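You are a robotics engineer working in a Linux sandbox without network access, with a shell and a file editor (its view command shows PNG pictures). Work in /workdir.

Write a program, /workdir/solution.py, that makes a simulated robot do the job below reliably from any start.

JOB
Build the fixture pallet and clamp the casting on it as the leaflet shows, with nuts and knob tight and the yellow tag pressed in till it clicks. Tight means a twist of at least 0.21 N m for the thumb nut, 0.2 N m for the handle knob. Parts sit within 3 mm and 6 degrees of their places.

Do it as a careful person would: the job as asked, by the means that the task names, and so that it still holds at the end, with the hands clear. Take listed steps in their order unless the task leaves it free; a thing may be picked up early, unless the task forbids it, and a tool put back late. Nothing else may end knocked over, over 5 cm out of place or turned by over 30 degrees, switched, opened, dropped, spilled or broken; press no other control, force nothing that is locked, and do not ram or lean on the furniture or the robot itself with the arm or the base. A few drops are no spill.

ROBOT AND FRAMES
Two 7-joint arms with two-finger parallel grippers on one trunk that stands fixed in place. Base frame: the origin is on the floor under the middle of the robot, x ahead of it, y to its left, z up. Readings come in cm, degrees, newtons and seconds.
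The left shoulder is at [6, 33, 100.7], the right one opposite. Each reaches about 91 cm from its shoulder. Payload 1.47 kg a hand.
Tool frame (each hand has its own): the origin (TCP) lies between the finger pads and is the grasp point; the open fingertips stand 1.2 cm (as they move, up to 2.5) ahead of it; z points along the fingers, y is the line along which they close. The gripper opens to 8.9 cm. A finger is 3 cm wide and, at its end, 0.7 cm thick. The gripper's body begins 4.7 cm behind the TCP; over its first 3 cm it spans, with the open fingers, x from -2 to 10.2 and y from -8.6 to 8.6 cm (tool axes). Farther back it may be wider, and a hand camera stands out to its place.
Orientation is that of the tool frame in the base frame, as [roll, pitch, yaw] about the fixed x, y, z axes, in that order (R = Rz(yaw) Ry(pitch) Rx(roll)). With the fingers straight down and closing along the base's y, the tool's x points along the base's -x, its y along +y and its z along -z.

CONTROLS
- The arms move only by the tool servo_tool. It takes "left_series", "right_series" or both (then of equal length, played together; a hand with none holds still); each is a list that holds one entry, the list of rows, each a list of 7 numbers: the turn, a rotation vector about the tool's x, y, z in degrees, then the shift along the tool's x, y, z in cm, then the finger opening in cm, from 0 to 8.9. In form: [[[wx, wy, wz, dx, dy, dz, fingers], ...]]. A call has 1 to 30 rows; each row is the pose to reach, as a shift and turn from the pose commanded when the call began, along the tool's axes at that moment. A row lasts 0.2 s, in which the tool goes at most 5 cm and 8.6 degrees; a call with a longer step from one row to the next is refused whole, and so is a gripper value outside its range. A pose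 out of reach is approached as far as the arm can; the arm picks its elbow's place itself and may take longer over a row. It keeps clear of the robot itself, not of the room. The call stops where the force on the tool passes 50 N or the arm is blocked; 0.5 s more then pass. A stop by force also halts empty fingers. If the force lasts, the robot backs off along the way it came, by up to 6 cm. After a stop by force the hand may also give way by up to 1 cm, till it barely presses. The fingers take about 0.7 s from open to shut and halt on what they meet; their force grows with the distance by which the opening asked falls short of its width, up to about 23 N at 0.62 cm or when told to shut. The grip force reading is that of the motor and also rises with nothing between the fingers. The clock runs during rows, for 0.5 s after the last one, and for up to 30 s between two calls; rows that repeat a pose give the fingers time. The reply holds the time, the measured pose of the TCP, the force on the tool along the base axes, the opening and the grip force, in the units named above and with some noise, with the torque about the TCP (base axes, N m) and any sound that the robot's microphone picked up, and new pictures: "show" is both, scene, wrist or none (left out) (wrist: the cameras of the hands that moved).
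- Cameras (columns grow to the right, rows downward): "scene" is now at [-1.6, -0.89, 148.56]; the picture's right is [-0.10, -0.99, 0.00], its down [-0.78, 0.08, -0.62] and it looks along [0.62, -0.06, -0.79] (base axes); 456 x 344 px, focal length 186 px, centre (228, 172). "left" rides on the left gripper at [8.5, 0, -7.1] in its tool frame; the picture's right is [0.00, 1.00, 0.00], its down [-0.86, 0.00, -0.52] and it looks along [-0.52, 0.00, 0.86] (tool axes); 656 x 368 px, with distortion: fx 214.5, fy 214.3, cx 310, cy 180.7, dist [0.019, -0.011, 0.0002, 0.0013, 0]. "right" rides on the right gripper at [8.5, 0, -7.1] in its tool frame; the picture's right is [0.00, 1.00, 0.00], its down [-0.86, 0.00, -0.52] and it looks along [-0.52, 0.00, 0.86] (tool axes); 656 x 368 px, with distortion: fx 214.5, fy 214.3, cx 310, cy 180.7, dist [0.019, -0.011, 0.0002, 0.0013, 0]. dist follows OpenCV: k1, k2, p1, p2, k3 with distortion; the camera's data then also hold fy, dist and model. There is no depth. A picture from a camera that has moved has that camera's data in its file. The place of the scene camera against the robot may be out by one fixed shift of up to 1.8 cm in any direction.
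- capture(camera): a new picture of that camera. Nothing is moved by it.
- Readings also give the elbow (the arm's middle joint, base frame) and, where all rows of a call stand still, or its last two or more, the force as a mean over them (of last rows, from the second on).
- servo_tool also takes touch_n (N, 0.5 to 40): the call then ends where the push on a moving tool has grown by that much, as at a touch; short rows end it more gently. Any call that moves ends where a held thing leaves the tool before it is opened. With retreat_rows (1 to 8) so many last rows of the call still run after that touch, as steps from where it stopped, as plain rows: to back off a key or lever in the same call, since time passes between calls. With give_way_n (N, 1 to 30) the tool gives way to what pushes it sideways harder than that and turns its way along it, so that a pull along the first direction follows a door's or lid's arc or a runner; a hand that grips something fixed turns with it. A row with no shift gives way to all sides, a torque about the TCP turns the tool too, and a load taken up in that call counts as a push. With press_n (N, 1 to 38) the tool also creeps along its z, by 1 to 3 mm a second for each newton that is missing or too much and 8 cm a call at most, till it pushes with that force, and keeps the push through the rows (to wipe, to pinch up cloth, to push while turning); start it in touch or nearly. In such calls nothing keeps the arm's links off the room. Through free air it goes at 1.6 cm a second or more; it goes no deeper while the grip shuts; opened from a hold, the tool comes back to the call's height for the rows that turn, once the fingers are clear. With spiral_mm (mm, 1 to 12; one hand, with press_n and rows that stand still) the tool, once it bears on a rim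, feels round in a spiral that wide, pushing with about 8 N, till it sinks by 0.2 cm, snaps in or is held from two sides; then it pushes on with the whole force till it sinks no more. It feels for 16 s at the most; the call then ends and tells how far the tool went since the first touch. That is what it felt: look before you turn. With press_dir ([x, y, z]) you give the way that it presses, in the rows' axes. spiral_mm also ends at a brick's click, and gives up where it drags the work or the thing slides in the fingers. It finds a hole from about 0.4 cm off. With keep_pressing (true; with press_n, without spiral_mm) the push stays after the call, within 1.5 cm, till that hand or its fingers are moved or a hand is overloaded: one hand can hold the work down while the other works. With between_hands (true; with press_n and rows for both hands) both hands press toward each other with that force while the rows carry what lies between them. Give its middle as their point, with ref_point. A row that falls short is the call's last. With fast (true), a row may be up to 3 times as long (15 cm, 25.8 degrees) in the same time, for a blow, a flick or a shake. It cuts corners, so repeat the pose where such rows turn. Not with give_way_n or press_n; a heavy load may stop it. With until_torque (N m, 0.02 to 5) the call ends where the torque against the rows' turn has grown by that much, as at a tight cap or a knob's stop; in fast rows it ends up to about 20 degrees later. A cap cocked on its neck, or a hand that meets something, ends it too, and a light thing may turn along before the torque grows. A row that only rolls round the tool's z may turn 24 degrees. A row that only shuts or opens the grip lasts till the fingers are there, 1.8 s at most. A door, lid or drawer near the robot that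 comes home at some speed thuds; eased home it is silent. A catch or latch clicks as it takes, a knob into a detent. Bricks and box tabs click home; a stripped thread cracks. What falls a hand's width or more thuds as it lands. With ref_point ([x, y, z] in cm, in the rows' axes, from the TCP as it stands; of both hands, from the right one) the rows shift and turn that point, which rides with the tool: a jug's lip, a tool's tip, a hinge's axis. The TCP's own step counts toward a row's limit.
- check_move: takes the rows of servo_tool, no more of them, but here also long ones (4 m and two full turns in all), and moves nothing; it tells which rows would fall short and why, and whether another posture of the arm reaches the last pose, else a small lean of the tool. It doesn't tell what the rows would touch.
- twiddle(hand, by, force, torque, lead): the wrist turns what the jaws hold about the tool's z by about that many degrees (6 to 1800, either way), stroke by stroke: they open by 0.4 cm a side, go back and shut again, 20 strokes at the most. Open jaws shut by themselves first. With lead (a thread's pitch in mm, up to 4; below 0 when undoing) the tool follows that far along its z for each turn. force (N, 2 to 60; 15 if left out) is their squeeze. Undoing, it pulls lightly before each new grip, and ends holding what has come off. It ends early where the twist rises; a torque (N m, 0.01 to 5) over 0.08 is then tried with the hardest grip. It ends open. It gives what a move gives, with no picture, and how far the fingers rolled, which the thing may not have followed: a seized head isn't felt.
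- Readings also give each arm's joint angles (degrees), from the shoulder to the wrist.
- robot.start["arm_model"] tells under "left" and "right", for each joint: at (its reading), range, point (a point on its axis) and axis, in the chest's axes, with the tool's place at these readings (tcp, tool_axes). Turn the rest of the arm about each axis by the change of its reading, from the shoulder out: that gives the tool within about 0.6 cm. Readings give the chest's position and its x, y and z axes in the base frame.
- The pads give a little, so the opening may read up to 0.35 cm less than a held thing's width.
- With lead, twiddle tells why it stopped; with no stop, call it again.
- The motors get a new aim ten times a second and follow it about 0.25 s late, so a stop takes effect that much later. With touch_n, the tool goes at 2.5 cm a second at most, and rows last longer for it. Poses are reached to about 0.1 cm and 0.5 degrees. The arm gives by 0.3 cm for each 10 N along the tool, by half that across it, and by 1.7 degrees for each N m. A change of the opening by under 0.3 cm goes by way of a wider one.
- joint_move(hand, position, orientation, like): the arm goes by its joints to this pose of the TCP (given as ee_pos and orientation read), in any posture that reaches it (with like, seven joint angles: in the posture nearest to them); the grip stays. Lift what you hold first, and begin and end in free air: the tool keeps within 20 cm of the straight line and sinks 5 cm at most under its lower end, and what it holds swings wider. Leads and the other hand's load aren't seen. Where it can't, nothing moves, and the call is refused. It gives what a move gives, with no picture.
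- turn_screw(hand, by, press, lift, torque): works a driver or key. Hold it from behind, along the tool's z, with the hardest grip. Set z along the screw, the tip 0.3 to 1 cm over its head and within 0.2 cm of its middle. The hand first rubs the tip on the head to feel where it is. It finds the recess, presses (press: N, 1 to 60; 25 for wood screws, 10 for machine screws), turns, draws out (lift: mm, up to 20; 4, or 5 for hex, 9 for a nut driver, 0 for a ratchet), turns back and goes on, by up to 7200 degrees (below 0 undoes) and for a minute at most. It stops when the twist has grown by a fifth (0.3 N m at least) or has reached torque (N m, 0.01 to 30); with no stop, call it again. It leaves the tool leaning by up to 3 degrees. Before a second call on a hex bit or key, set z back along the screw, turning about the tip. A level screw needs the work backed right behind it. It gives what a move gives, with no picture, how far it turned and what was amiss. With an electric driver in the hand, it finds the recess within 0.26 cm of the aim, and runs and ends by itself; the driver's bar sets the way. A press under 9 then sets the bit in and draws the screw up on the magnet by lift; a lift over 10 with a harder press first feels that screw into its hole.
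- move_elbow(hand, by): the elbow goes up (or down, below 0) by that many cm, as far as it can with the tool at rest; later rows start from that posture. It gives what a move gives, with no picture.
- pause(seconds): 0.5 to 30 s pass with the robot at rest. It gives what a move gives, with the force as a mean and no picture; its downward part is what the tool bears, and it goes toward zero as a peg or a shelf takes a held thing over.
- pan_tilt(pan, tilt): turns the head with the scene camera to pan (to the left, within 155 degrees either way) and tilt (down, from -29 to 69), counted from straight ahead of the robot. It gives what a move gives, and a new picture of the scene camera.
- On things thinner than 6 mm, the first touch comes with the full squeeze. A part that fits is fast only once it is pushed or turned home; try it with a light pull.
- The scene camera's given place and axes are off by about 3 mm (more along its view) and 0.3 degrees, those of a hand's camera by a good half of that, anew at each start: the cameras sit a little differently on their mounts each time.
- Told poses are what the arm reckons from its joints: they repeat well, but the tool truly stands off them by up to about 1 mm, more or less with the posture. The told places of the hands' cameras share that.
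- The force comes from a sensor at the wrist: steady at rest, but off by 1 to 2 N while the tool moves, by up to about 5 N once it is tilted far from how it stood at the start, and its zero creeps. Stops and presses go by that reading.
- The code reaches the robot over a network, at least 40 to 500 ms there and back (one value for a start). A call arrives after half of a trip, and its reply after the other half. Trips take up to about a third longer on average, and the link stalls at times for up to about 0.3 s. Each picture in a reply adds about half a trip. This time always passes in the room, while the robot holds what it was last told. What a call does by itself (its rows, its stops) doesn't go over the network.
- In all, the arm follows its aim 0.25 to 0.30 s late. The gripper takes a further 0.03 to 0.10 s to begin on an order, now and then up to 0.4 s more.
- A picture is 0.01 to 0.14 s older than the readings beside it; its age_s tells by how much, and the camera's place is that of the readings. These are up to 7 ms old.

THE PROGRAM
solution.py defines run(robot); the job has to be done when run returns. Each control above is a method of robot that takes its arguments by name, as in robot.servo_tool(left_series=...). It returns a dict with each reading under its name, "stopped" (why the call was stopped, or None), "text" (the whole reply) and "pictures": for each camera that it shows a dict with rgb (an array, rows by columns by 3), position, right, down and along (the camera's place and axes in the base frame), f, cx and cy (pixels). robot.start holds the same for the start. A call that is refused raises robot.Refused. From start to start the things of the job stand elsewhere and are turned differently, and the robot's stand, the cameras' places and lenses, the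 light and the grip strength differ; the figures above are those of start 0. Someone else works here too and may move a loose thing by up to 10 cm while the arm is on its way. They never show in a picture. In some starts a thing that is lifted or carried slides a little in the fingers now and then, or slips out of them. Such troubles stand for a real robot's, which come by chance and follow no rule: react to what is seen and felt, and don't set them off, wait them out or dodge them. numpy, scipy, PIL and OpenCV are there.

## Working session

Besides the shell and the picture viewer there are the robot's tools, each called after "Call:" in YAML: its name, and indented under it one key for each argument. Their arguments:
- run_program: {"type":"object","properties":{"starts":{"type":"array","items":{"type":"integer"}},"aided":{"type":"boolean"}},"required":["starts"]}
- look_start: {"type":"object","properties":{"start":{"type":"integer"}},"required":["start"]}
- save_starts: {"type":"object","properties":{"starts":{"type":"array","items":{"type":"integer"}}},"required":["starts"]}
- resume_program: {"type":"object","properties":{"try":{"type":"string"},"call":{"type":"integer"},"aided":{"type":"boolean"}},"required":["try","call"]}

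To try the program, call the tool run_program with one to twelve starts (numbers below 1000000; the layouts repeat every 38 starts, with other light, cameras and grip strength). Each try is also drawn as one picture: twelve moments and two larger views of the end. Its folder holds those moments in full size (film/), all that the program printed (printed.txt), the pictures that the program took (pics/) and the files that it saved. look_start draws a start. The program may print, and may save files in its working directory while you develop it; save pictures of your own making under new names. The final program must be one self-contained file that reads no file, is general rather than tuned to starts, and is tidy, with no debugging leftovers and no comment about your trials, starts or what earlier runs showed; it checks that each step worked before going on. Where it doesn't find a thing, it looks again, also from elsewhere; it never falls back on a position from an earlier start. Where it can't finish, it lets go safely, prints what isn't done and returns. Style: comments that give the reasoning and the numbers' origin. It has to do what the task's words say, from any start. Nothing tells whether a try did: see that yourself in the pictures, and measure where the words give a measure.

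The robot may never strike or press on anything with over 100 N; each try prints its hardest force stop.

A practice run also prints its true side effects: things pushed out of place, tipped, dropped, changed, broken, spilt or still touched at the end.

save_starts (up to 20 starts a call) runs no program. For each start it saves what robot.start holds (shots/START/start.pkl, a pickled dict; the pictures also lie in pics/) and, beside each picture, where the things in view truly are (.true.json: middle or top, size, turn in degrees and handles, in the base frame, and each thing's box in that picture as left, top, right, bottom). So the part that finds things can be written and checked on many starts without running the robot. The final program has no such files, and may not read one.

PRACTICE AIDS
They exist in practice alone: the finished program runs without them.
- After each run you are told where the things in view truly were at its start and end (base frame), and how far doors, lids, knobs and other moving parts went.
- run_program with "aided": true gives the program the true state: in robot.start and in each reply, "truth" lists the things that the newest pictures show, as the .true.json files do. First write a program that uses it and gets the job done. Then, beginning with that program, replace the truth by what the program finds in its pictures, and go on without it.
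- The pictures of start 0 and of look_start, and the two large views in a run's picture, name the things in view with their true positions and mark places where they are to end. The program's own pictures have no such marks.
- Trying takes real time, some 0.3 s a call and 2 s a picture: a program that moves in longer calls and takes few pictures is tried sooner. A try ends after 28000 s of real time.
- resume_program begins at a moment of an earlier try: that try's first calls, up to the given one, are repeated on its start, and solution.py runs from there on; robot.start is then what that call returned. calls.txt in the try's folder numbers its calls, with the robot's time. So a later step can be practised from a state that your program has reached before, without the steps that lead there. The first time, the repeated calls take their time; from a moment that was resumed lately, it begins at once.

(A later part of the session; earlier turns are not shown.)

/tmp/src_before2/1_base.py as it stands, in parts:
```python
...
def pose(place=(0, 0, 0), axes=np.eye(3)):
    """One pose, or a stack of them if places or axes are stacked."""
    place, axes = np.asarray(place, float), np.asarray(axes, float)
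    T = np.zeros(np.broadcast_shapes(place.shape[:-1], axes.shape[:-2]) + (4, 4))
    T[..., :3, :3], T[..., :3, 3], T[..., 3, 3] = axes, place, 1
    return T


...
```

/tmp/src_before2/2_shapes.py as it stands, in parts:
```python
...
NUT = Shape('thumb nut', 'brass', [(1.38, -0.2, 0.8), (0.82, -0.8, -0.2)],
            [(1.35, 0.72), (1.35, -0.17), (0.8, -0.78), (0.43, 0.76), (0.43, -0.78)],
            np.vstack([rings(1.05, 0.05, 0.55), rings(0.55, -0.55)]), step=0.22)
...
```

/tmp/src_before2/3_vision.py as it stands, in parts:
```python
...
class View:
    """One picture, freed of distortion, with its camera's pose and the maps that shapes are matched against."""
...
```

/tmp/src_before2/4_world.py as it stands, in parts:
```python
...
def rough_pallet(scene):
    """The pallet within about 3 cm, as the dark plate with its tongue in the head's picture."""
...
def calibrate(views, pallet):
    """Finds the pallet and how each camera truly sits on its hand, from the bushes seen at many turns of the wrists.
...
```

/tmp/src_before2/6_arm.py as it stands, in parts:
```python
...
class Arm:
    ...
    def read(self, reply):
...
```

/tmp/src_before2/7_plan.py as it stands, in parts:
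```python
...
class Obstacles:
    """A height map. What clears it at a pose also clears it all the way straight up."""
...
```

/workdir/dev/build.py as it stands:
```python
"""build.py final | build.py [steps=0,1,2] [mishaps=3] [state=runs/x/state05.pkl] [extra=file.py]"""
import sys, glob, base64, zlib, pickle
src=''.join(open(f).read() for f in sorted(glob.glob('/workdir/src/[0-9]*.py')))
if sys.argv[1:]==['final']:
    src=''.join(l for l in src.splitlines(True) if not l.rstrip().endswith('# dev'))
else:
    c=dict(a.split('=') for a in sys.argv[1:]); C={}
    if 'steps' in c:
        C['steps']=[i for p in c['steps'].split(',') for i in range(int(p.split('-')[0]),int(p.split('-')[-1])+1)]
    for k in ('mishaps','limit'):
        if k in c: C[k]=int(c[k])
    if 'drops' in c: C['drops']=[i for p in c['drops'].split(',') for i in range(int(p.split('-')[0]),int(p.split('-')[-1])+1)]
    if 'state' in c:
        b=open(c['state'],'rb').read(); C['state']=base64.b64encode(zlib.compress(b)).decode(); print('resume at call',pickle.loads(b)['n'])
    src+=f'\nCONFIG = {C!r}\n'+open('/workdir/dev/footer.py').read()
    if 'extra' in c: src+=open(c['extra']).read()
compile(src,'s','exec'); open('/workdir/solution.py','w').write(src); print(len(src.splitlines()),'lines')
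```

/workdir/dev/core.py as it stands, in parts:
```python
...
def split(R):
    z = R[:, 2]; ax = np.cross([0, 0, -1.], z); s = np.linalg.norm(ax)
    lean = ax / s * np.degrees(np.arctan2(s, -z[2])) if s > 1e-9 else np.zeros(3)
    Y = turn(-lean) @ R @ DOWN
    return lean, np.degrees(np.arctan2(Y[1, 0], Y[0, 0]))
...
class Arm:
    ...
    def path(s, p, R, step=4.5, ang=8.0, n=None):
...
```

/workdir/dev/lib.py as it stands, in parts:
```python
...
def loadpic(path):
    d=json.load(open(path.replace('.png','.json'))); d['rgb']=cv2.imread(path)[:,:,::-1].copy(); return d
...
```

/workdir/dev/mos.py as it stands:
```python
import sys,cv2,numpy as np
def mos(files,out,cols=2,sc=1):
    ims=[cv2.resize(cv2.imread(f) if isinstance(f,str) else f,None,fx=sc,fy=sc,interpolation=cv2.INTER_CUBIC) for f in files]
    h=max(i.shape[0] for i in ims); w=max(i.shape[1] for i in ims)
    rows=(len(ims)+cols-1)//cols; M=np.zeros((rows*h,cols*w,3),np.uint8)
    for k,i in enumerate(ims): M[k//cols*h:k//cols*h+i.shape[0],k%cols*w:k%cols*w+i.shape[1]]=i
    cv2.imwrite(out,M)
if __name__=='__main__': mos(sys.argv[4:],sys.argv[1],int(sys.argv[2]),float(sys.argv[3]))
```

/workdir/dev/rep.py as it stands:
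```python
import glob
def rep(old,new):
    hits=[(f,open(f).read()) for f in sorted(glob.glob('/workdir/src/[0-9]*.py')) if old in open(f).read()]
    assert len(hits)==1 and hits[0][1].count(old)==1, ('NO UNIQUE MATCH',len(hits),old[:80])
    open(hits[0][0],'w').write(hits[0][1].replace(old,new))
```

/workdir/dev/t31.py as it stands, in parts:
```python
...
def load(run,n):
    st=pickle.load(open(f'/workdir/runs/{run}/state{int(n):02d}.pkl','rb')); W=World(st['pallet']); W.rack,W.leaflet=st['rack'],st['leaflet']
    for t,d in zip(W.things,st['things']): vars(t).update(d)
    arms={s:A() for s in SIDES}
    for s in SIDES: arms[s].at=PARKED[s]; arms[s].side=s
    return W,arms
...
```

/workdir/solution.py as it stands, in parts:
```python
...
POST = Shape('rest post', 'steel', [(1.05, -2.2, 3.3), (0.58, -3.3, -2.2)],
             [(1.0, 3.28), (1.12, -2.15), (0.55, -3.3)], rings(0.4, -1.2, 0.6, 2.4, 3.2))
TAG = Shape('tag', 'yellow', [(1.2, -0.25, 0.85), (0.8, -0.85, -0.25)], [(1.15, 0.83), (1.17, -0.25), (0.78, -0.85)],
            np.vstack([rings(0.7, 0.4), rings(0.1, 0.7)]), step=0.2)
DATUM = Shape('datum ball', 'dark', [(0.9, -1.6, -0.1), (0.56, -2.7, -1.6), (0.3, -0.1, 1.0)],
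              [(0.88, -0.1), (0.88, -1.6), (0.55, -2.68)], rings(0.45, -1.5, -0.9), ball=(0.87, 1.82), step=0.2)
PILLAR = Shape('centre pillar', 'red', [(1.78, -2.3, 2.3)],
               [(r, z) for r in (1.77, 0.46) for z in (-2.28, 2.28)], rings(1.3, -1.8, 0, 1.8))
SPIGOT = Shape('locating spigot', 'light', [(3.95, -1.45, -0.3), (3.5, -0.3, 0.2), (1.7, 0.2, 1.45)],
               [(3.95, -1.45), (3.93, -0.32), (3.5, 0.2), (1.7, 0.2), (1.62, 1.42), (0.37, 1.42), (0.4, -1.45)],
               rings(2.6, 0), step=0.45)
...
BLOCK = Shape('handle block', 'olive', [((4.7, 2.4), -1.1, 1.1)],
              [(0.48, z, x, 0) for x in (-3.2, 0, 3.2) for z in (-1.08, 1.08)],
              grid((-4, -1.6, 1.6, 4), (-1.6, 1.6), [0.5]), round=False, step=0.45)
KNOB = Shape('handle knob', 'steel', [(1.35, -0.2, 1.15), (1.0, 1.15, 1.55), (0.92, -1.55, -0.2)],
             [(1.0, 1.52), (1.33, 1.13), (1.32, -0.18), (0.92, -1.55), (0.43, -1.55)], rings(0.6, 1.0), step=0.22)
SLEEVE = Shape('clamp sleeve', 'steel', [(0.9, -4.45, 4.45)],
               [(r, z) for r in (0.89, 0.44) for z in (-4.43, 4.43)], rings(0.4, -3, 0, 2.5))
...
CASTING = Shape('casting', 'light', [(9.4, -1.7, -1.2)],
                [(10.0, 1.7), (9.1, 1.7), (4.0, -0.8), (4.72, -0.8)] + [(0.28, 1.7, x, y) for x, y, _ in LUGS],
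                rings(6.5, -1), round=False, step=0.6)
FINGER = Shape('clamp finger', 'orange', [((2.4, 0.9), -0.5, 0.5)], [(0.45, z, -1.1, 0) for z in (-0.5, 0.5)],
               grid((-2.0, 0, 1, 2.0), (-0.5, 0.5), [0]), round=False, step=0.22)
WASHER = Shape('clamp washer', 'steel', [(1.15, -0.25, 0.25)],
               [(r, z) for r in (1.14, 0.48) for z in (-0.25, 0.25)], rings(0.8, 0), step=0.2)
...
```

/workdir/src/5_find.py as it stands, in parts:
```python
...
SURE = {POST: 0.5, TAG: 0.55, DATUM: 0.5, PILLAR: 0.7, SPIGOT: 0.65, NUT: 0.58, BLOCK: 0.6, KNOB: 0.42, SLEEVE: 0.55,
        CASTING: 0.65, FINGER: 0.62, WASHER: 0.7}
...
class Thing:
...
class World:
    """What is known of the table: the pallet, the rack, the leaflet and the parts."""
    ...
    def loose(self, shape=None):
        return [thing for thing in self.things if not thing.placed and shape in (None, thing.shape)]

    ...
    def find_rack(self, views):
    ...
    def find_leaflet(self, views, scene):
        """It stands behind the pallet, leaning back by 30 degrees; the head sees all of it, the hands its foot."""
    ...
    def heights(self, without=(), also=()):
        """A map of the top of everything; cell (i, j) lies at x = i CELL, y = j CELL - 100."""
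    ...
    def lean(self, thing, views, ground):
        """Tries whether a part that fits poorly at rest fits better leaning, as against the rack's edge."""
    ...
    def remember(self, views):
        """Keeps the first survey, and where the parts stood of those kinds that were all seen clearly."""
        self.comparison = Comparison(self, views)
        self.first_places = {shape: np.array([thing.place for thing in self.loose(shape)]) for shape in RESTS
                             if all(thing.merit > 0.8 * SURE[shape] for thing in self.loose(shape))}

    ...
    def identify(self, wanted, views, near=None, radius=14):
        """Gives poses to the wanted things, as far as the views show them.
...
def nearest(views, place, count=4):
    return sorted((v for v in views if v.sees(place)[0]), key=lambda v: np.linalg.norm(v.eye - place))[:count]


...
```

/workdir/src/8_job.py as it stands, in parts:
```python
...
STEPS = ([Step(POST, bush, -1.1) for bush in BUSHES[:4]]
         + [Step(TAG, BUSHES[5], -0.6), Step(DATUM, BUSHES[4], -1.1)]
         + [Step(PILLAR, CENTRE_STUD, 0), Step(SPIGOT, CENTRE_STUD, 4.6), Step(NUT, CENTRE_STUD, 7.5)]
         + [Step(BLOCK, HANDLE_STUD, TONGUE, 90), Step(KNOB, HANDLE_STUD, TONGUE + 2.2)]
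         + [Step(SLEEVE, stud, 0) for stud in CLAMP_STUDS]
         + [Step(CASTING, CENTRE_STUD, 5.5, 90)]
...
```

```bash
cd /workdir/dev; cat > t36.py <<'EOF'
"""replays the searches for the lost nut of 027_start102"""
from lib import *
import traceback
cv2.setNumThreads(1)
run='/workdir/runs/027_start102'
def pics(a,b,sides=('left','right')):
    return {s:[View(loadpic(f),opening=8.9) for f in sorted(glob.glob(f'{run}/pics/*_{s}.png')) if a<=int(os.path.basename(f)[:3])<=b] for s in sides}
views=pics(4,16); scene=View(loadpic(run+'/pics/003_scene.png'))
if not os.path.exists('/tmp/w102.pkl'):
    rough=rough_pallet(scene); P,err,n=calibrate(views,rough); scene.told[:3,3]+=P[:3,3]-rough[:3,3]
    for s in views:
        for v in views[s]: v.told[:3,3]-=err[s]
    V=views['left']+views['right']; W=World(P); W.find_rack(V); W.find_leaflet(V,scene); W.identify(W.things,V)
    pickle.dump((P,err,{s:views[s][0].mount for s in views},W.rack,W.leaflet,[(t.pose,t.merit) for t in W.things]),open('/tmp/w102.pkl','wb'))
P,err,m,rack,leaf,th=pickle.load(open('/tmp/w102.pkl','rb'))
def cal(a,b):
    out=[]
    for s,vs in pics(a,b).items():
        for v in vs: v.mount=m[s]; v.told[:3,3]-=err[s]; out.append(v)
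    return out
W=World(P); W.rack,W.leaflet=rack,leaf
for t,(T,mm) in zip(W.things,th): t.pose,t.merit=T,mm
W.remember(cal(4,16))
for st in STEPS[:-1]:
    t=W.loose(st.shape)[0]; t.pose,t.placed=P@st.seat,True
nut=W.loose(NUT)[0]
for a,b in ((717,725),(733,741),(748,756),(760,768)):
    try:
        t0=time.time(); W.identify([nut],cal(a,b)); print(a,nut.pose is not None and nut.place,nut.merit,f'{time.time()-t0:.0f}s',flush=True)
    except Exception: print(a,traceback.format_exc(),flush=True)
print('a place that no view shows:')
try:
    V=cal(717,725); t=Thing(NUT,pose((150.,0,75)),0.0); W.lean(t,V,Obstacles(W.heights())); print('ok',t.merit)
except Exception: print(traceback.format_exc()[-700:])
EOF
timeout 400 python t36.py
```

```text
717 False 0.0 5s
733 False 0.0 3s
748 False 0.0 3s
760 False 0.0 4s
a place that no view shows:
ok 0.0
```

```bash
cd /workdir/dev; python - <<'EOF'
s=open('t36.py').read()
s=s[:s.index("for a,b in ((717")]+'''
print([k.name for k in W.first_places],[round(m,2) for (T,m),t in zip(th,W.things) if t.shape is NUT],SURE[NUT])
V=cal(717,725)
try:
    W.first_places.setdefault(NUT,np.array([T[:3,3] for (T,m),t in zip(th,W.things) if t.shape is NUT]))
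    t=Thing(NUT,pose((150.,0,75)),0.0); print(len(nearest(V,t.place))); W.lean(t,V,Obstacles(W.heights())); print('ok',t.merit)
except Exception: print(traceback.format_exc()[-900:])
for seed in range(12):
    RANDOM=np.random.default_rng(seed)
    try:
        W.find_rack(V); W.identify([nut],V); print(seed,nut.pose is not None and nut.place,nut.merit,flush=True)
    except Exception: print(seed,traceback.format_exc()[-1200:],flush=True)
'''
open('t37.py','w').write(s)
EOF
timeout 300 python t37.py; sed -n 44,59p ../src/5_find.py; grep -n -A14 "def sees" ../src/3_vision.py
```

```text
['rest post', 'tag', 'datum ball', 'centre pillar', 'locating spigot', 'thumb nut', 'handle block', 'handle knob', 'clamp sleeve', 'casting', 'clamp finger', 'clamp washer'] [np.float64(0.83), np.float64(0.76), np.float64(0.71)] 0.58
1
ok 0.0
0  shape.inside), views).mean() - 0.3, 0)
                             ~~~~~~~~~~~~~~^^^^^^^^^^^^^^^^^^^^^^^^^^^^^^^^^^^^^^
  File "/workdir/src/5_find.py", line 337, in unchanged
    return elsewhere * (1 - self.comparison.novelty(points, views))
                            ~~~~~~~~~~~~~~~~~~~~~~~^^^^^^^^^^^^^^^
  File "/workdir/src/5_find.py", line 83, in novelty
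    return np.min([self.change(view).take(414 * x + y, mode='clip') for view in views], 0)
           ~~~~~~^^^^^^^^^^^^^^^^^^^^^^^^^^^^^^^^^^^^^^^^^^^^^^^^^^^^^^^^^^^^^^^^^^^^^^^^^
    return _wrapreduction(a, np.minimum, 'min', axis, None, out,
                          keepdims=keepdims, initial=initial, where=where)
    return ufunc.reduce(obj, axis, dtype, out, **passkwargs)
           ~~~~~~~~~~~~^^^^^^^^^^^^^^^^^^^^^^^^^^^^^^^^^^^^^
ValueError: zero-size array to reduction operation minimum which has no identity

1 False 0.0
2  shape.inside), views).mean() - 0.3, 0)
                             ~~~~~~~~~~~~~~^^^^^^^^^^^^^^^^^^^^^^^^^^^^^^^^^^^^^^
  File "/workdir/src/5_find.py", line 337, in unchanged
    return elsewhere * (1 - self.comparison.novelty(points, views))
                            ~~~~~~~~~~~~~~~~~~~~~~~^^^^^^^^^^^^^^^
  File "/workdir/src/5_find.py", line 83, in novelty
    return np.min([self.change(view).take(414 * x + y, mode='clip') for view in views], 0)
           ~~~~~~^^^^^^^^^^^^^^^^^^^^^^^^^^^^^^^^^^^^^^^^^^^^^^^^^^^^^^^^^^^^^^^^^^^^^^^^^
    return _wrapreduction(a, np.minimum, 'min', axis, None, out,
                          keepdims=keepdims, initial=initial, where=where)
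    return ufunc.reduce(obj, axis, dtype, out, **passkwargs)
           ~~~~~~~~~~~~^^^^^^^^^^^^^^^^^^^^^^^^^^^^^^^^^^^^^
ValueError: zero-size array to reduction operation minimum which has no identity

3 False 0.0
4  shape.inside), views).mean() - 0.3, 0)
                             ~~~~~~~~~~~~~~^^^^^^^^^^^^^^^^^^^^^^^^^^^^^^^^^^^^^^
  File "/workdir/src/5_find.py", line 337, in unchanged
    return elsewhere * (1 - self.comparison.novelty(points, views))
                            ~~~~~~~~~~~~~~~~~~~~~~~^^^^^^^^^^^^^^^
  File "/workdir/src/5_find.py", line 83, in novelty
    return np.min([self.change(view).take(414 * x + y, mode='clip') for view in views], 0)
           ~~~~~~^^^^^^^^^^^^^^^^^^^^^^^^^^^^^^^^^^^^^^^^^^^^^^^^^^^^^^^^^^^^^^^^^^^^^^^^^
    return _wrapreduction(a, np.minimum, 'min', axis, None, out,
                          keepdims=keepdims, initial=initial, where=where)
    return ufunc.reduce(obj, axis, dtype, out, **passkwargs)
           ~~~~~~~~~~~~^^^^^^^^^^^^^^^^^^^^^^^^^^^^^^^^^^^^^
ValueError: zero-size array to reduction operation minimum which has no identity

5  shape.inside), views).mean() - 0.3, 0)
                             ~~~~~~~~~~~~~~^^^^^^^^^^^^^^^^^^^^^^^^^^^^^^^^^^^^^^
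  File "/workdir/src/5_find.py", line 337, in unchanged
    return elsewhere * (1 - self.comparison.novelty(points, views))
                            ~~~~~~~~~~~~~~~~~~~~~~~^^^^^^^^^^^^^^^
  File "/workdir/src/5_find.py", line 83, in novelty
    return np.min([self.change(view).take(414 * x + y, mode='clip') for view in views], 0)
           ~~~~~~^^^^^^^^^^^^^^^^^^^^^^^^^^^^^^^^^^^^^^^^^^^^^^^^^^^^^^^^^^^^^^^^^^^^^^^^^
    return _wrapreduction(a, np.minimum, 'min', axis, None, out,
                          keepdims=keepdims, initial=initial, where=where)
    return ufunc.reduce(obj, axis, dtype, out, **passkwargs)
           ~~~~~~~~~~~~^^^^^^^^^^^^^^^^^^^^^^^^^^^^^^^^^^^^^
ValueError: zero-size array to reduction operation minimum which has no identity

6  shape.inside), views).mean() - 0.3, 0)
                             ~~~~~~~~~~~~~~^^^^^^^^^^^^^^^^^^^^^^^^^^^^^^^^^^^^^^
  File "/workdir/src/5_find.py", line 337, in unchanged
    return elsewhere * (1 - self.comparison.novelty(points, views))
                            ~~~~~~~~~~~~~~~~~~~~~~~^^^^^^^^^^^^^^^
  File "/workdir/src/5_find.py", line 83, in novelty
    return np.min([self.change(view).take(414 * x + y, mode='clip') for view in views], 0)
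           ~~~~~~^^^^^^^^^^^^^^^^^^^^^^^^^^^^^^^^^^^^^^^^^^^^^^^^^^^^^^^^^^^^^^^^^^^^^^^^^
    return _wrapreduction(a, np.minimum, 'min', axis, None, out,
                          keepdims=keepdims, initial=initial, where=where)
    return ufunc.reduce(obj, axis, dtype, out, **passkwargs)
           ~~~~~~~~~~~~^^^^^^^^^^^^^^^^^^^^^^^^^^^^^^^^^^^^^
ValueError: zero-size array to reduction operation minimum which has no identity

7  shape.inside), views).mean() - 0.3, 0)
                             ~~~~~~~~~~~~~~^^^^^^^^^^^^^^^^^^^^^^^^^^^^^^^^^^^^^^
  File "/workdir/src/5_find.py", line 337, in unchanged
    return elsewhere * (1 - self.comparison.novelty(points, views))
                            ~~~~~~~~~~~~~~~~~~~~~~~^^^^^^^^^^^^^^^
  File "/workdir/src/5_find.py", line 83, in novelty
    return np.min([self.change(view).take(414 * x + y, mode='clip') for view in views], 0)
           ~~~~~~^^^^^^^^^^^^^^^^^^^^^^^^^^^^^^^^^^^^^^^^^^^^^^^^^^^^^^^^^^^^^^^^^^^^^^^^^
    return _wrapreduction(a, np.minimum, 'min', axis, None, out,
                          keepdims=keepdims, initial=initial, where=where)
    return ufunc.reduce(obj, axis, dtype, out, **passkwargs)
           ~~~~~~~~~~~~^^^^^^^^^^^^^^^^^^^^^^^^^^^^^^^^^^^^^
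ValueError: zero-size array to reduction operation minimum which has no identity

8  shape.inside), views).mean() - 0.3, 0)
                             ~~~~~~~~~~~~~~^^^^^^^^^^^^^^^^^^^^^^^^^^^^^^^^^^^^^^
  File "/workdir/src/5_find.py", line 337, in unchanged
    return elsewhere * (1 - self.comparison.novelty(points, views))
                            ~~~~~~~~~~~~~~~~~~~~~~~^^^^^^^^^^^^^^^
  File "/workdir/src/5_find.py", line 83, in novelty
    return np.min([self.change(view).take(414 * x + y, mode='clip') for view in views], 0)
           ~~~~~~^^^^^^^^^^^^^^^^^^^^^^^^^^^^^^^^^^^^^^^^^^^^^^^^^^^^^^^^^^^^^^^^^^^^^^^^^
    return _wrapreduction(a, np.minimum, 'min', axis, None, out,
                          keepdims=keepdims, initial=initial, where=where)
    return ufunc.reduce(obj, axis, dtype, out, **passkwargs)
           ~~~~~~~~~~~~^^^^^^^^^^^^^^^^^^^^^^^^^^^^^^^^^^^^^
ValueError: zero-size array to reduction operation minimum which has no identity

9 False 0.0
10  shape.inside), views).mean() - 0.3, 0)
                             ~~~~~~~~~~~~~~^^^^^^^^^^^^^^^^^^^^^^^^^^^^^^^^^^^^^^
  File "/workdir/src/5_find.py", line 337, in unchanged
    return elsewhere * (1 - self.comparison.novelty(points, views))
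                            ~~~~~~~~~~~~~~~~~~~~~~~^^^^^^^^^^^^^^^
  File "/workdir/src/5_find.py", line 83, in novelty
    return np.min([self.change(view).take(414 * x + y, mode='clip') for view in views], 0)
           ~~~~~~^^^^^^^^^^^^^^^^^^^^^^^^^^^^^^^^^^^^^^^^^^^^^^^^^^^^^^^^^^^^^^^^^^^^^^^^^
    return _wrapreduction(a, np.minimum, 'min', axis, None, out,
                          keepdims=keepdims, initial=initial, where=where)
    return ufunc.reduce(obj, axis, dtype, out, **passkwargs)
           ~~~~~~~~~~~~^^^^^^^^^^^^^^^^^^^^^^^^^^^^^^^^^^^^^
ValueError: zero-size array to reduction operation minimum which has no identity

11  shape.inside), views).mean() - 0.3, 0)
                             ~~~~~~~~~~~~~~^^^^^^^^^^^^^^^^^^^^^^^^^^^^^^^^^^^^^^
  File "/workdir/src/5_find.py", line 337, in unchanged
    return elsewhere * (1 - self.comparison.novelty(points, views))
                            ~~~~~~~~~~~~~~~~~~~~~~~^^^^^^^^^^^^^^^
  File "/workdir/src/5_find.py", line 83, in novelty
    return np.min([self.change(view).take(414 * x + y, mode='clip') for view in views], 0)
           ~~~~~~^^^^^^^^^^^^^^^^^^^^^^^^^^^^^^^^^^^^^^^^^^^^^^^^^^^^^^^^^^^^^^^^^^^^^^^^^
    return _wrapreduction(a, np.minimum, 'min', axis, None, out,
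                          keepdims=keepdims, initial=initial, where=where)
    return ufunc.reduce(obj, axis, dtype, out, **passkwargs)
           ~~~~~~~~~~~~^^^^^^^^^^^^^^^^^^^^^^^^^^^^^^^^^^^^^
ValueError: zero-size array to reduction operation minimum which has no identity

        self.moved = self.placed = False
        self.checked = 0    # 1 after a close look; 2 if that was doubted, but it was then found in the same place again

    @property
    def place(self):
        return self.pose[:3, 3]


class Comparison:
    """Tells where the table looks different now than in the first survey, from maps of it with cells of 0.3."""

    def __init__(self, world, views):
        self.corner = world.pallet @ pose((-25, -62, 0))
        self.places = apply(self.corner, 0.3 * grid(np.arange(190), np.arange(414), [0]))
        self.places[:, 2] = world.floor(self.places, CASTING) + 0.4
        self.before = [self.chart(view) for view in views]
68:    def sees(self, points):
69-        u, v, depth = self.project(np.reshape(points, (-1, 3)))
70-        rows, columns = self.free.shape
71-        return (depth > 3) & (self.open[np.clip(v, 0, rows - 1).astype(int), np.clip(u, 0, columns - 1).astype(int)] > 0)
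72-
73-    def hide(self, bodies):
74-        self.open = self.free.copy()
75-        for points in bodies:
76-            u, v, depth = self.project(points)
77-            if depth.min() > 2:
78-                outline = cv2.convexHull(np.c_[u, v].astype(np.int32))
79-                cv2.fillConvexPoly(self.open, outline, 0)
80-                cv2.polylines(self.open, [outline], True, 0, 5)
81-
82-    def from_above(self, middle, half, scale):
```

```bash
cd /workdir/dev; cat > /tmp/e.py <<'EOF'
from rep import rep
rep("""        views = nearest(views, thing.place)
        poses = pose(thing.place + RANDOM.normal(0, 0.5""","""        views = nearest(views, thing.place)
        if not views:       # its middle is hidden in all of them
            return
        poses = pose(thing.place + RANDOM.normal(0, 0.5""")
EOF
PYTHONPATH=. python /tmp/e.py; python - <<'EOF'
s=open('t36.py').read()
s=s[:s.index("for a,b in ((717")]+'''
part=int(sys.argv[1]); t0=time.time(); bad=0; n=0
sets=[(717,725),(733,741),(748,756),(776,784),(711,714),(711,711),(713,714)]
jobs=[(NUT,0,s) for s in range(6)]+[(sh,k,s) for s in range(2) for k in range(len(sets)) for sh in (POST,TAG,DATUM,KNOB,FINGER,WASHER,SLEEVE,PILLAR,SPIGOT,BLOCK,CASTING)]
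jobs=jobs[:6]+[jobs[i] for i in 6+np.random.default_rng(1).permutation(len(jobs)-6)]
V={k:cal(*ab) for k,ab in enumerate(sets)}
for sh,k,seed in jobs[part::2]:
    if time.time()-t0>130: break
    RANDOM=np.random.default_rng(seed); n+=1
    t=nut if sh is NUT else [t for t in W.things if t.shape is sh][-1]; T=t.pose
    try:
        W.identify([t],V[k],*((np.array([64.,-12,76]),16) if k>3 else ()))
        if t.pose is not None: print(sh.name,k,t.place,round(t.merit,2),flush=True)
    except Exception: bad+=1; print(sh.name,k,seed,traceback.format_exc()[-700:],flush=True)
    t.pose=T if sh is not NUT else None
print('searches',n,'errors',bad)
'''
open('t37.py','w').write(s)
EOF
(timeout 250 python t37.py 0 > /tmp/f0.txt 2>&1 & timeout 250 python t37.py 1 > /tmp/f1.txt 2>&1; wait); cat /tmp/f0.txt /tmp/f1.txt; cd ..; python dev/build.py final; diff /tmp/final_v1.py solution.py
```

```text
datum ball 1 [ 94.2  -53.83  74.9 ] 0.27
clamp sleeve 4 [59.36 -2.37 81.65] 0.45
rest post 2 [79.39 14.47 80.5 ] 0.29
casting 2 [68.01  6.16 84.47] 0.77
casting 4 [68.01  6.18 84.44] 0.7
clamp washer 5 [59.46  2.19 87.3 ] 0.51
locating spigot 1 [67.75  7.87 84.64] 0.34
handle knob 4 [57.41  1.26 78.97] 0.42
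rest post 4 [54.87  0.59 79.76] 0.36
handle block 2 [52.19  5.44 79.3 ] 0.37
clamp sleeve 0 [58.51 -1.46 81.65] 0.5
locating spigot 2 [67.89  6.36 84.64] 0.43
rest post 5 [70.93 -6.59 76.16] 0.33
datum ball 0 [ 61.08 -33.92  77.2 ] 0.32
clamp sleeve 5 [71.27 -7.28 74.9 ] 0.4
handle block 3 [51.81  5.5  79.3 ] 0.31
locating spigot 1 [67.76  7.87 84.64] 0.34
casting 2 [67.98  6.19 84.43] 0.8
searches 34 errors 0
datum ball 2 [59.53  0.49 78.1 ] 0.31
handle knob 4 [57.41  1.26 78.97] 0.42
casting 5 [69.39  6.23 81.84] 0.35
handle knob 3 [78.77 10.82 78.97] 0.42
rest post 3 [91.42 10.61 77.3 ] 0.3
locating spigot 0 [68.13  7.18 84.64] 0.31
rest post 6 [72.64  1.73 84.24] 0.36
casting 3 [67.97  6.19 84.44] 0.81
clamp finger 5 [60.58 -3.62 76.65] 0.28
handle block 2 [51.86  5.99 79.3 ] 0.38
tag 0 [57.67 12.3  78.05] 0.63
casting 3 [67.97  6.21 84.43] 0.81
rest post 6 [72.6   1.78 84.24] 0.34
clamp sleeve 0 [58.51 -1.46 81.65] 0.5
casting 1 [67.98  6.17 84.45] 0.86
searches 29 errors 0
2343 lines
899a900,901
>         if not views:       # its middle is hidden in all of them
>             return
```

```bash
cd /workdir; cat > dev/ends.py <<'EOF'
import sys, glob, cv2, numpy as np
out=[]
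for r in sorted(glob.glob(f'/workdir/runs/{sys.argv[1]}_*')):
    i=cv2.imread(sorted(glob.glob(r+'/film/*.png'))[-1]); h,w=i.shape[:2]
    i=cv2.resize(i[int(.36*h):int(.72*h),int(.38*w):int(.6*w)],None,fx=3.4,fy=3.4,interpolation=cv2.INTER_CUBIC)
    cv2.putText(i,r.split('start')[1],(5,22),0,.8,(0,0,255),2); out.append(i)
cv2.imwrite('/tmp/ends.png',np.hstack(out))
EOF
python dev/ends.py 027
```

```text
(no output)
```

View /tmp/ends.png

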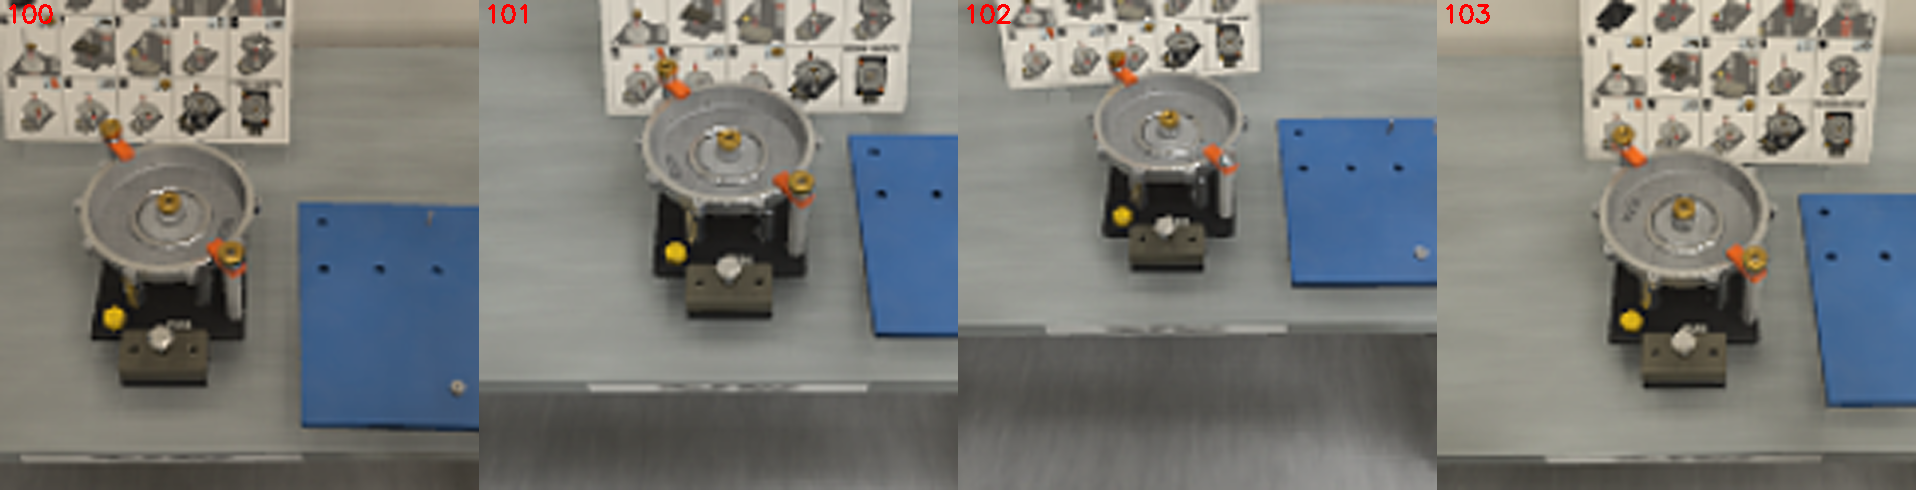

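Call:
run_program:
  starts: [104,105,106,107]
  aided: false

```text
start 104: the program ran to its end; ended at 1470 s after 587 calls; force stops 0; side effects: none; picture: runs/028_start104/film.png
truly, at the start (base frame, cm): rest post middle [89.0, -27.6, 77.3], turned 174.0 degrees; rest post middle [75.3, -10.7, 77.3], turned 2.0 degrees; rest post middle [55.4, -47.4, 77.3], turned -128.0 degrees; rest post middle [50.5, -47.2, 77.3], turned -130.0 degrees; centre pillar middle [78.9, -30.5, 75.7], turned 92.0 degrees; locating spigot middle [44.6, 20.9, 75.5], turned -34.0 degrees; datum ball middle [85.2, -41.3, 76.7], turned 176.0 degrees; handle block middle [45.4, 35.1, 75.1], turned 127.0 degrees; casting middle [66.3, 32.8, 75.7], turned 157.0 degrees; clamp sleeve middle [71.0, -32.0, 80.1], turned -90.0 degrees; clamp finger middle [56.8, -31.4, 76.1], turned 21.0 degrees; clamp washer middle [47.5, -32.0, 76.6], turned -90.0 degrees; clamp sleeve middle [71.0, -39.0, 80.1], turned -90.0 degrees; clamp finger middle [43.5, -11.5, 74.5], turned 78.0 degrees; clamp washer middle [47.5, -39.0, 76.6], turned -90.0 degrees; thumb nut middle [41.7, -19.1, 74.8], turned 135.0 degrees
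truly, at the end (base frame, cm): rest post middle [55.6, -3.0, 79.4], turned 143.0 degrees; rest post middle [55.6, 5.0, 79.4], turned -59.0 degrees; rest post middle [70.4, 5.0, 79.4], turned -174.0 degrees; locating spigot middle [63.0, 1.0, 83.2], turned -20.0 degrees; datum ball middle [73.6, -5.6, 78.8], turned -139.0 degrees; handle block middle [47.8, 1.1, 77.9], turned 90.0 degrees; casting middle [63.0, 1.0, 84.4], turned 162.0 degrees; clamp sleeve middle [53.5, -6.6, 81.7], turned -30.0 degrees; clamp sleeve middle [72.6, 8.6, 81.7], turned -105.0 degrees; clamp finger middle [71.6, 7.8, 86.6], turned -141.0 degrees; clamp washer middle [72.5, 8.5, 87.4], turned -120.0 degrees; thumb nut middle [72.6, 8.6, 88.4], turned 128.0 degrees; thumb nut middle [53.4, -6.6, 88.4], turned 79.0 degrees; handle knob middle [47.8, 1.0, 80.5], turned -160.0 degrees; data tag middle [52.6, 7.2, 77.3], turned -26.0 degrees
locating spigot: the fingers did not close well on the locating spigot

start 105: the program ran to its end; ended at 1728 s after 613 calls; force stops 0; side effects: none; picture: runs/028_start105/film.png
truly, at the start (base frame, cm): rest post middle [33.7, -2.8, 77.3], turned -97.0 degrees; rest post middle [68.6, 14.3, 77.3], turned 113.0 degrees; rest post middle [68.5, -10.6, 77.3], turned -116.0 degrees; rest post middle [75.0, -16.9, 77.3], turned -51.0 degrees; centre pillar middle [69.5, -25.0, 75.8], turned -84.0 degrees; locating spigot middle [34.1, 31.4, 75.5], turned -50.0 degrees; datum ball middle [62.2, -40.5, 76.7], turned -45.0 degrees; handle block middle [51.4, 61.6, 75.1], turned -125.0 degrees; casting middle [52.4, 33.9, 75.7], turned -89.0 degrees; clamp sleeve middle [61.0, -22.0, 80.1], turned -90.0 degrees; clamp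 finger middle [39.9, -35.6, 74.5], turned -80.0 degrees; clamp washer middle [37.5, -22.0, 76.6], turned -90.0 degrees; clamp sleeve middle [61.0, -29.0, 80.1], turned -90.0 degrees; clamp finger middle [60.3, -35.1, 74.5], turned 81.0 degrees; clamp washer middle [37.5, -29.0, 76.6], turned -90.0 degrees; thumb nut middle [30.6, -13.8, 74.8], turned 121.0 degrees
truly, at the end (base frame, cm): rest post middle [45.6, 7.0, 79.4], turned 177.0 degrees; rest post middle [45.6, 15.0, 79.4], turned -82.0 degrees; centre pillar middle [52.9, 11.0, 79.5], turned -135.0 degrees; locating spigot middle [52.9, 11.0, 83.2], turned -64.0 degrees; handle block middle [37.8, 11.0, 77.9], turned 90.0 degrees; casting middle [53.1, 11.0, 84.4], turned -92.0 degrees; clamp finger middle [44.4, 4.1, 86.6], turned 38.0 degrees; clamp sleeve middle [43.5, 3.4, 81.7], turned -90.0 degrees; clamp washer middle [43.4, 3.4, 87.3], turned 90.0 degrees; thumb nut middle [53.0, 11.0, 85.5], turned -21.0 degrees; thumb nut middle [43.4, 3.4, 88.4], turned -66.0 degrees; handle knob middle [37.8, 11.0, 80.5], turned -146.0 degrees; data tag middle [42.6, 17.2, 77.3], turned 75.0 degrees
rest post: the rest post is not on its seat
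rest post: the rest post slipped from the fingers
clamp finger: the fingers did not close well on the clamp finger

start 106: the program ran to its end; ended at 1604 s after 674 calls; force stops 0; side effects: none; picture: runs/028_start106/film.png
truly, at the start (base frame, cm): rest post middle [80.9, -23.6, 77.3], turned 114.0 degrees; rest post middle [60.9, -45.8, 77.3], turned -32.0 degrees; rest post middle [46.6, -49.6, 77.3], turned 41.0 degrees; rest post middle [79.6, -17.8, 77.3], turned 9.0 degrees; centre pillar middle [68.3, -12.9, 76.3], turned 163.0 degrees; locating spigot middle [46.6, 21.8, 75.5], turned 21.0 degrees; datum ball middle [41.2, -35.1, 76.7], turned 104.0 degrees; handle block middle [58.9, 51.5, 75.1], turned -168.0 degrees; casting middle [67.7, 30.4, 75.7], turned -106.0 degrees; clamp sleeve middle [71.0, -32.0, 80.1], turned -90.0 degrees; clamp finger middle [40.8, -20.4, 74.5], turned -43.0 degrees; clamp washer middle [47.5, -32.0, 76.6], turned -90.0 degrees; clamp sleeve middle [71.0, -39.0, 80.1], turned -90.0 degrees; clamp finger middle [41.4, 0.7, 74.5], turned -174.0 degrees; clamp washer middle [47.5, -39.0, 76.6], turned -90.0 degrees; thumb nut middle [69.2, -23.5, 76.4], turned 100.0 degrees
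truly, at the end (base frame, cm): rest post middle [55.6, 5.0, 79.4], turned 26.0 degrees; rest post middle [70.4, 5.0, 79.4], turned 102.0 degrees; rest post middle [55.6, -2.9, 79.4], turned -19.0 degrees; locating spigot middle [63.0, 1.1, 83.2], turned 6.0 degrees; handle block middle [47.8, 1.0, 77.9], turned 90.0 degrees; casting middle [62.9, 1.1, 84.4], turned -90.0 degrees; clamp sleeve middle [53.4, -6.6, 81.7], turned 45.0 degrees; clamp finger middle [54.3, -5.8, 86.6], turned 38.0 degrees; clamp washer middle [72.5, 8.6, 87.3], turned -31.0 degrees; clamp sleeve middle [72.5, 8.7, 81.7], turned -90.0 degrees; clamp finger middle [71.6, 7.9, 86.6], turned -141.0 degrees; thumb nut middle [63.0, 1.0, 85.5], turned -49.0 degrees; thumb nut middle [53.4, -6.6, 88.4], turned 140.0 degrees; handle knob middle [47.8, 1.0, 80.5], turned 145.0 degrees; data tag middle [52.6, 7.2, 77.3], turned -78.0 degrees
rest post: the rest post slipped from the fingers
rest post: the rest post slipped from the fingers

start 107: the program ran to its end; ended at 1741 s after 657 calls; force stops 0; side effects: none; picture: runs/028_start107/film.png
truly, at the start (base frame, cm): rest post middle [59.2, -49.7, 77.3], turned 51.0 degrees; rest post middle [50.8, -50.2, 77.3], turned -96.0 degrees; rest post middle [83.2, -22.9, 77.3], turned 104.0 degrees; rest post middle [41.9, -27.0, 77.3], turned -97.0 degrees; centre pillar middle [67.8, -18.1, 77.9], turned -166.0 degrees; locating spigot middle [51.0, 20.2, 75.5], turned 155.0 degrees; datum ball middle [57.6, -11.5, 76.7], turned 67.0 degrees; handle block middle [46.6, 36.3, 75.1], turned -93.0 degrees; casting middle [69.5, 27.8, 75.7], turned -95.0 degrees; clamp sleeve middle [71.0, -32.0, 80.1], turned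 -90.0 degrees; clamp finger middle [61.9, -17.9, 76.1], turned -5.0 degrees; clamp washer middle [47.5, -32.0, 76.6], turned -90.0 degrees; clamp sleeve middle [71.0, -39.0, 80.1], turned -90.0 degrees; clamp finger middle [73.9, -43.3, 74.5], turned 0.0 degrees; clamp washer middle [47.5, -39.0, 76.6], turned -90.0 degrees; thumb nut middle [41.5, -22.1, 74.8], turned 161.0 degrees
truly, at the end (base frame, cm): rest post middle [55.6, 5.0, 79.4], turned 173.0 degrees; rest post middle [55.6, -3.0, 79.4], turned 44.0 degrees; locating spigot middle [63.0, 1.0, 83.2], turned -10.0 degrees; datum ball middle [73.5, -5.6, 78.8], turned 37.0 degrees; handle block middle [47.8, 1.0, 77.9], turned 90.0 degrees; casting middle [63.0, 1.1, 84.4], turned -90.0 degrees; clamp sleeve middle [72.5, 8.6, 81.7], turned -165.0 degrees; clamp finger middle [71.6, 7.9, 86.6], turned -142.0 degrees; clamp washer middle [72.5, 8.6, 87.4], turned 14.0 degrees; clamp sleeve middle [53.4, -6.6, 81.7], turned 180.0 degrees; thumb nut middle [63.0, 1.0, 85.5], turned 65.0 degrees; thumb nut middle [53.4, -6.6, 88.4], turned 67.0 degrees; thumb nut middle [72.6, 8.6, 88.4], turned -155.0 degrees; handle knob middle [47.8, 1.0, 80.5], turned -93.0 degrees; data tag middle [52.6, 7.2, 77.3], turned -62.0 degrees
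```

```bash
cd /workdir; ls runs | tail -9; cmp solution.py runs/028_start104/solution.py && echo same; python dev/ends.py 028
```

```text
026_start98
027_start100
027_start101
027_start102
027_start103
028_start104
028_start105
028_start106
028_start107
same
```

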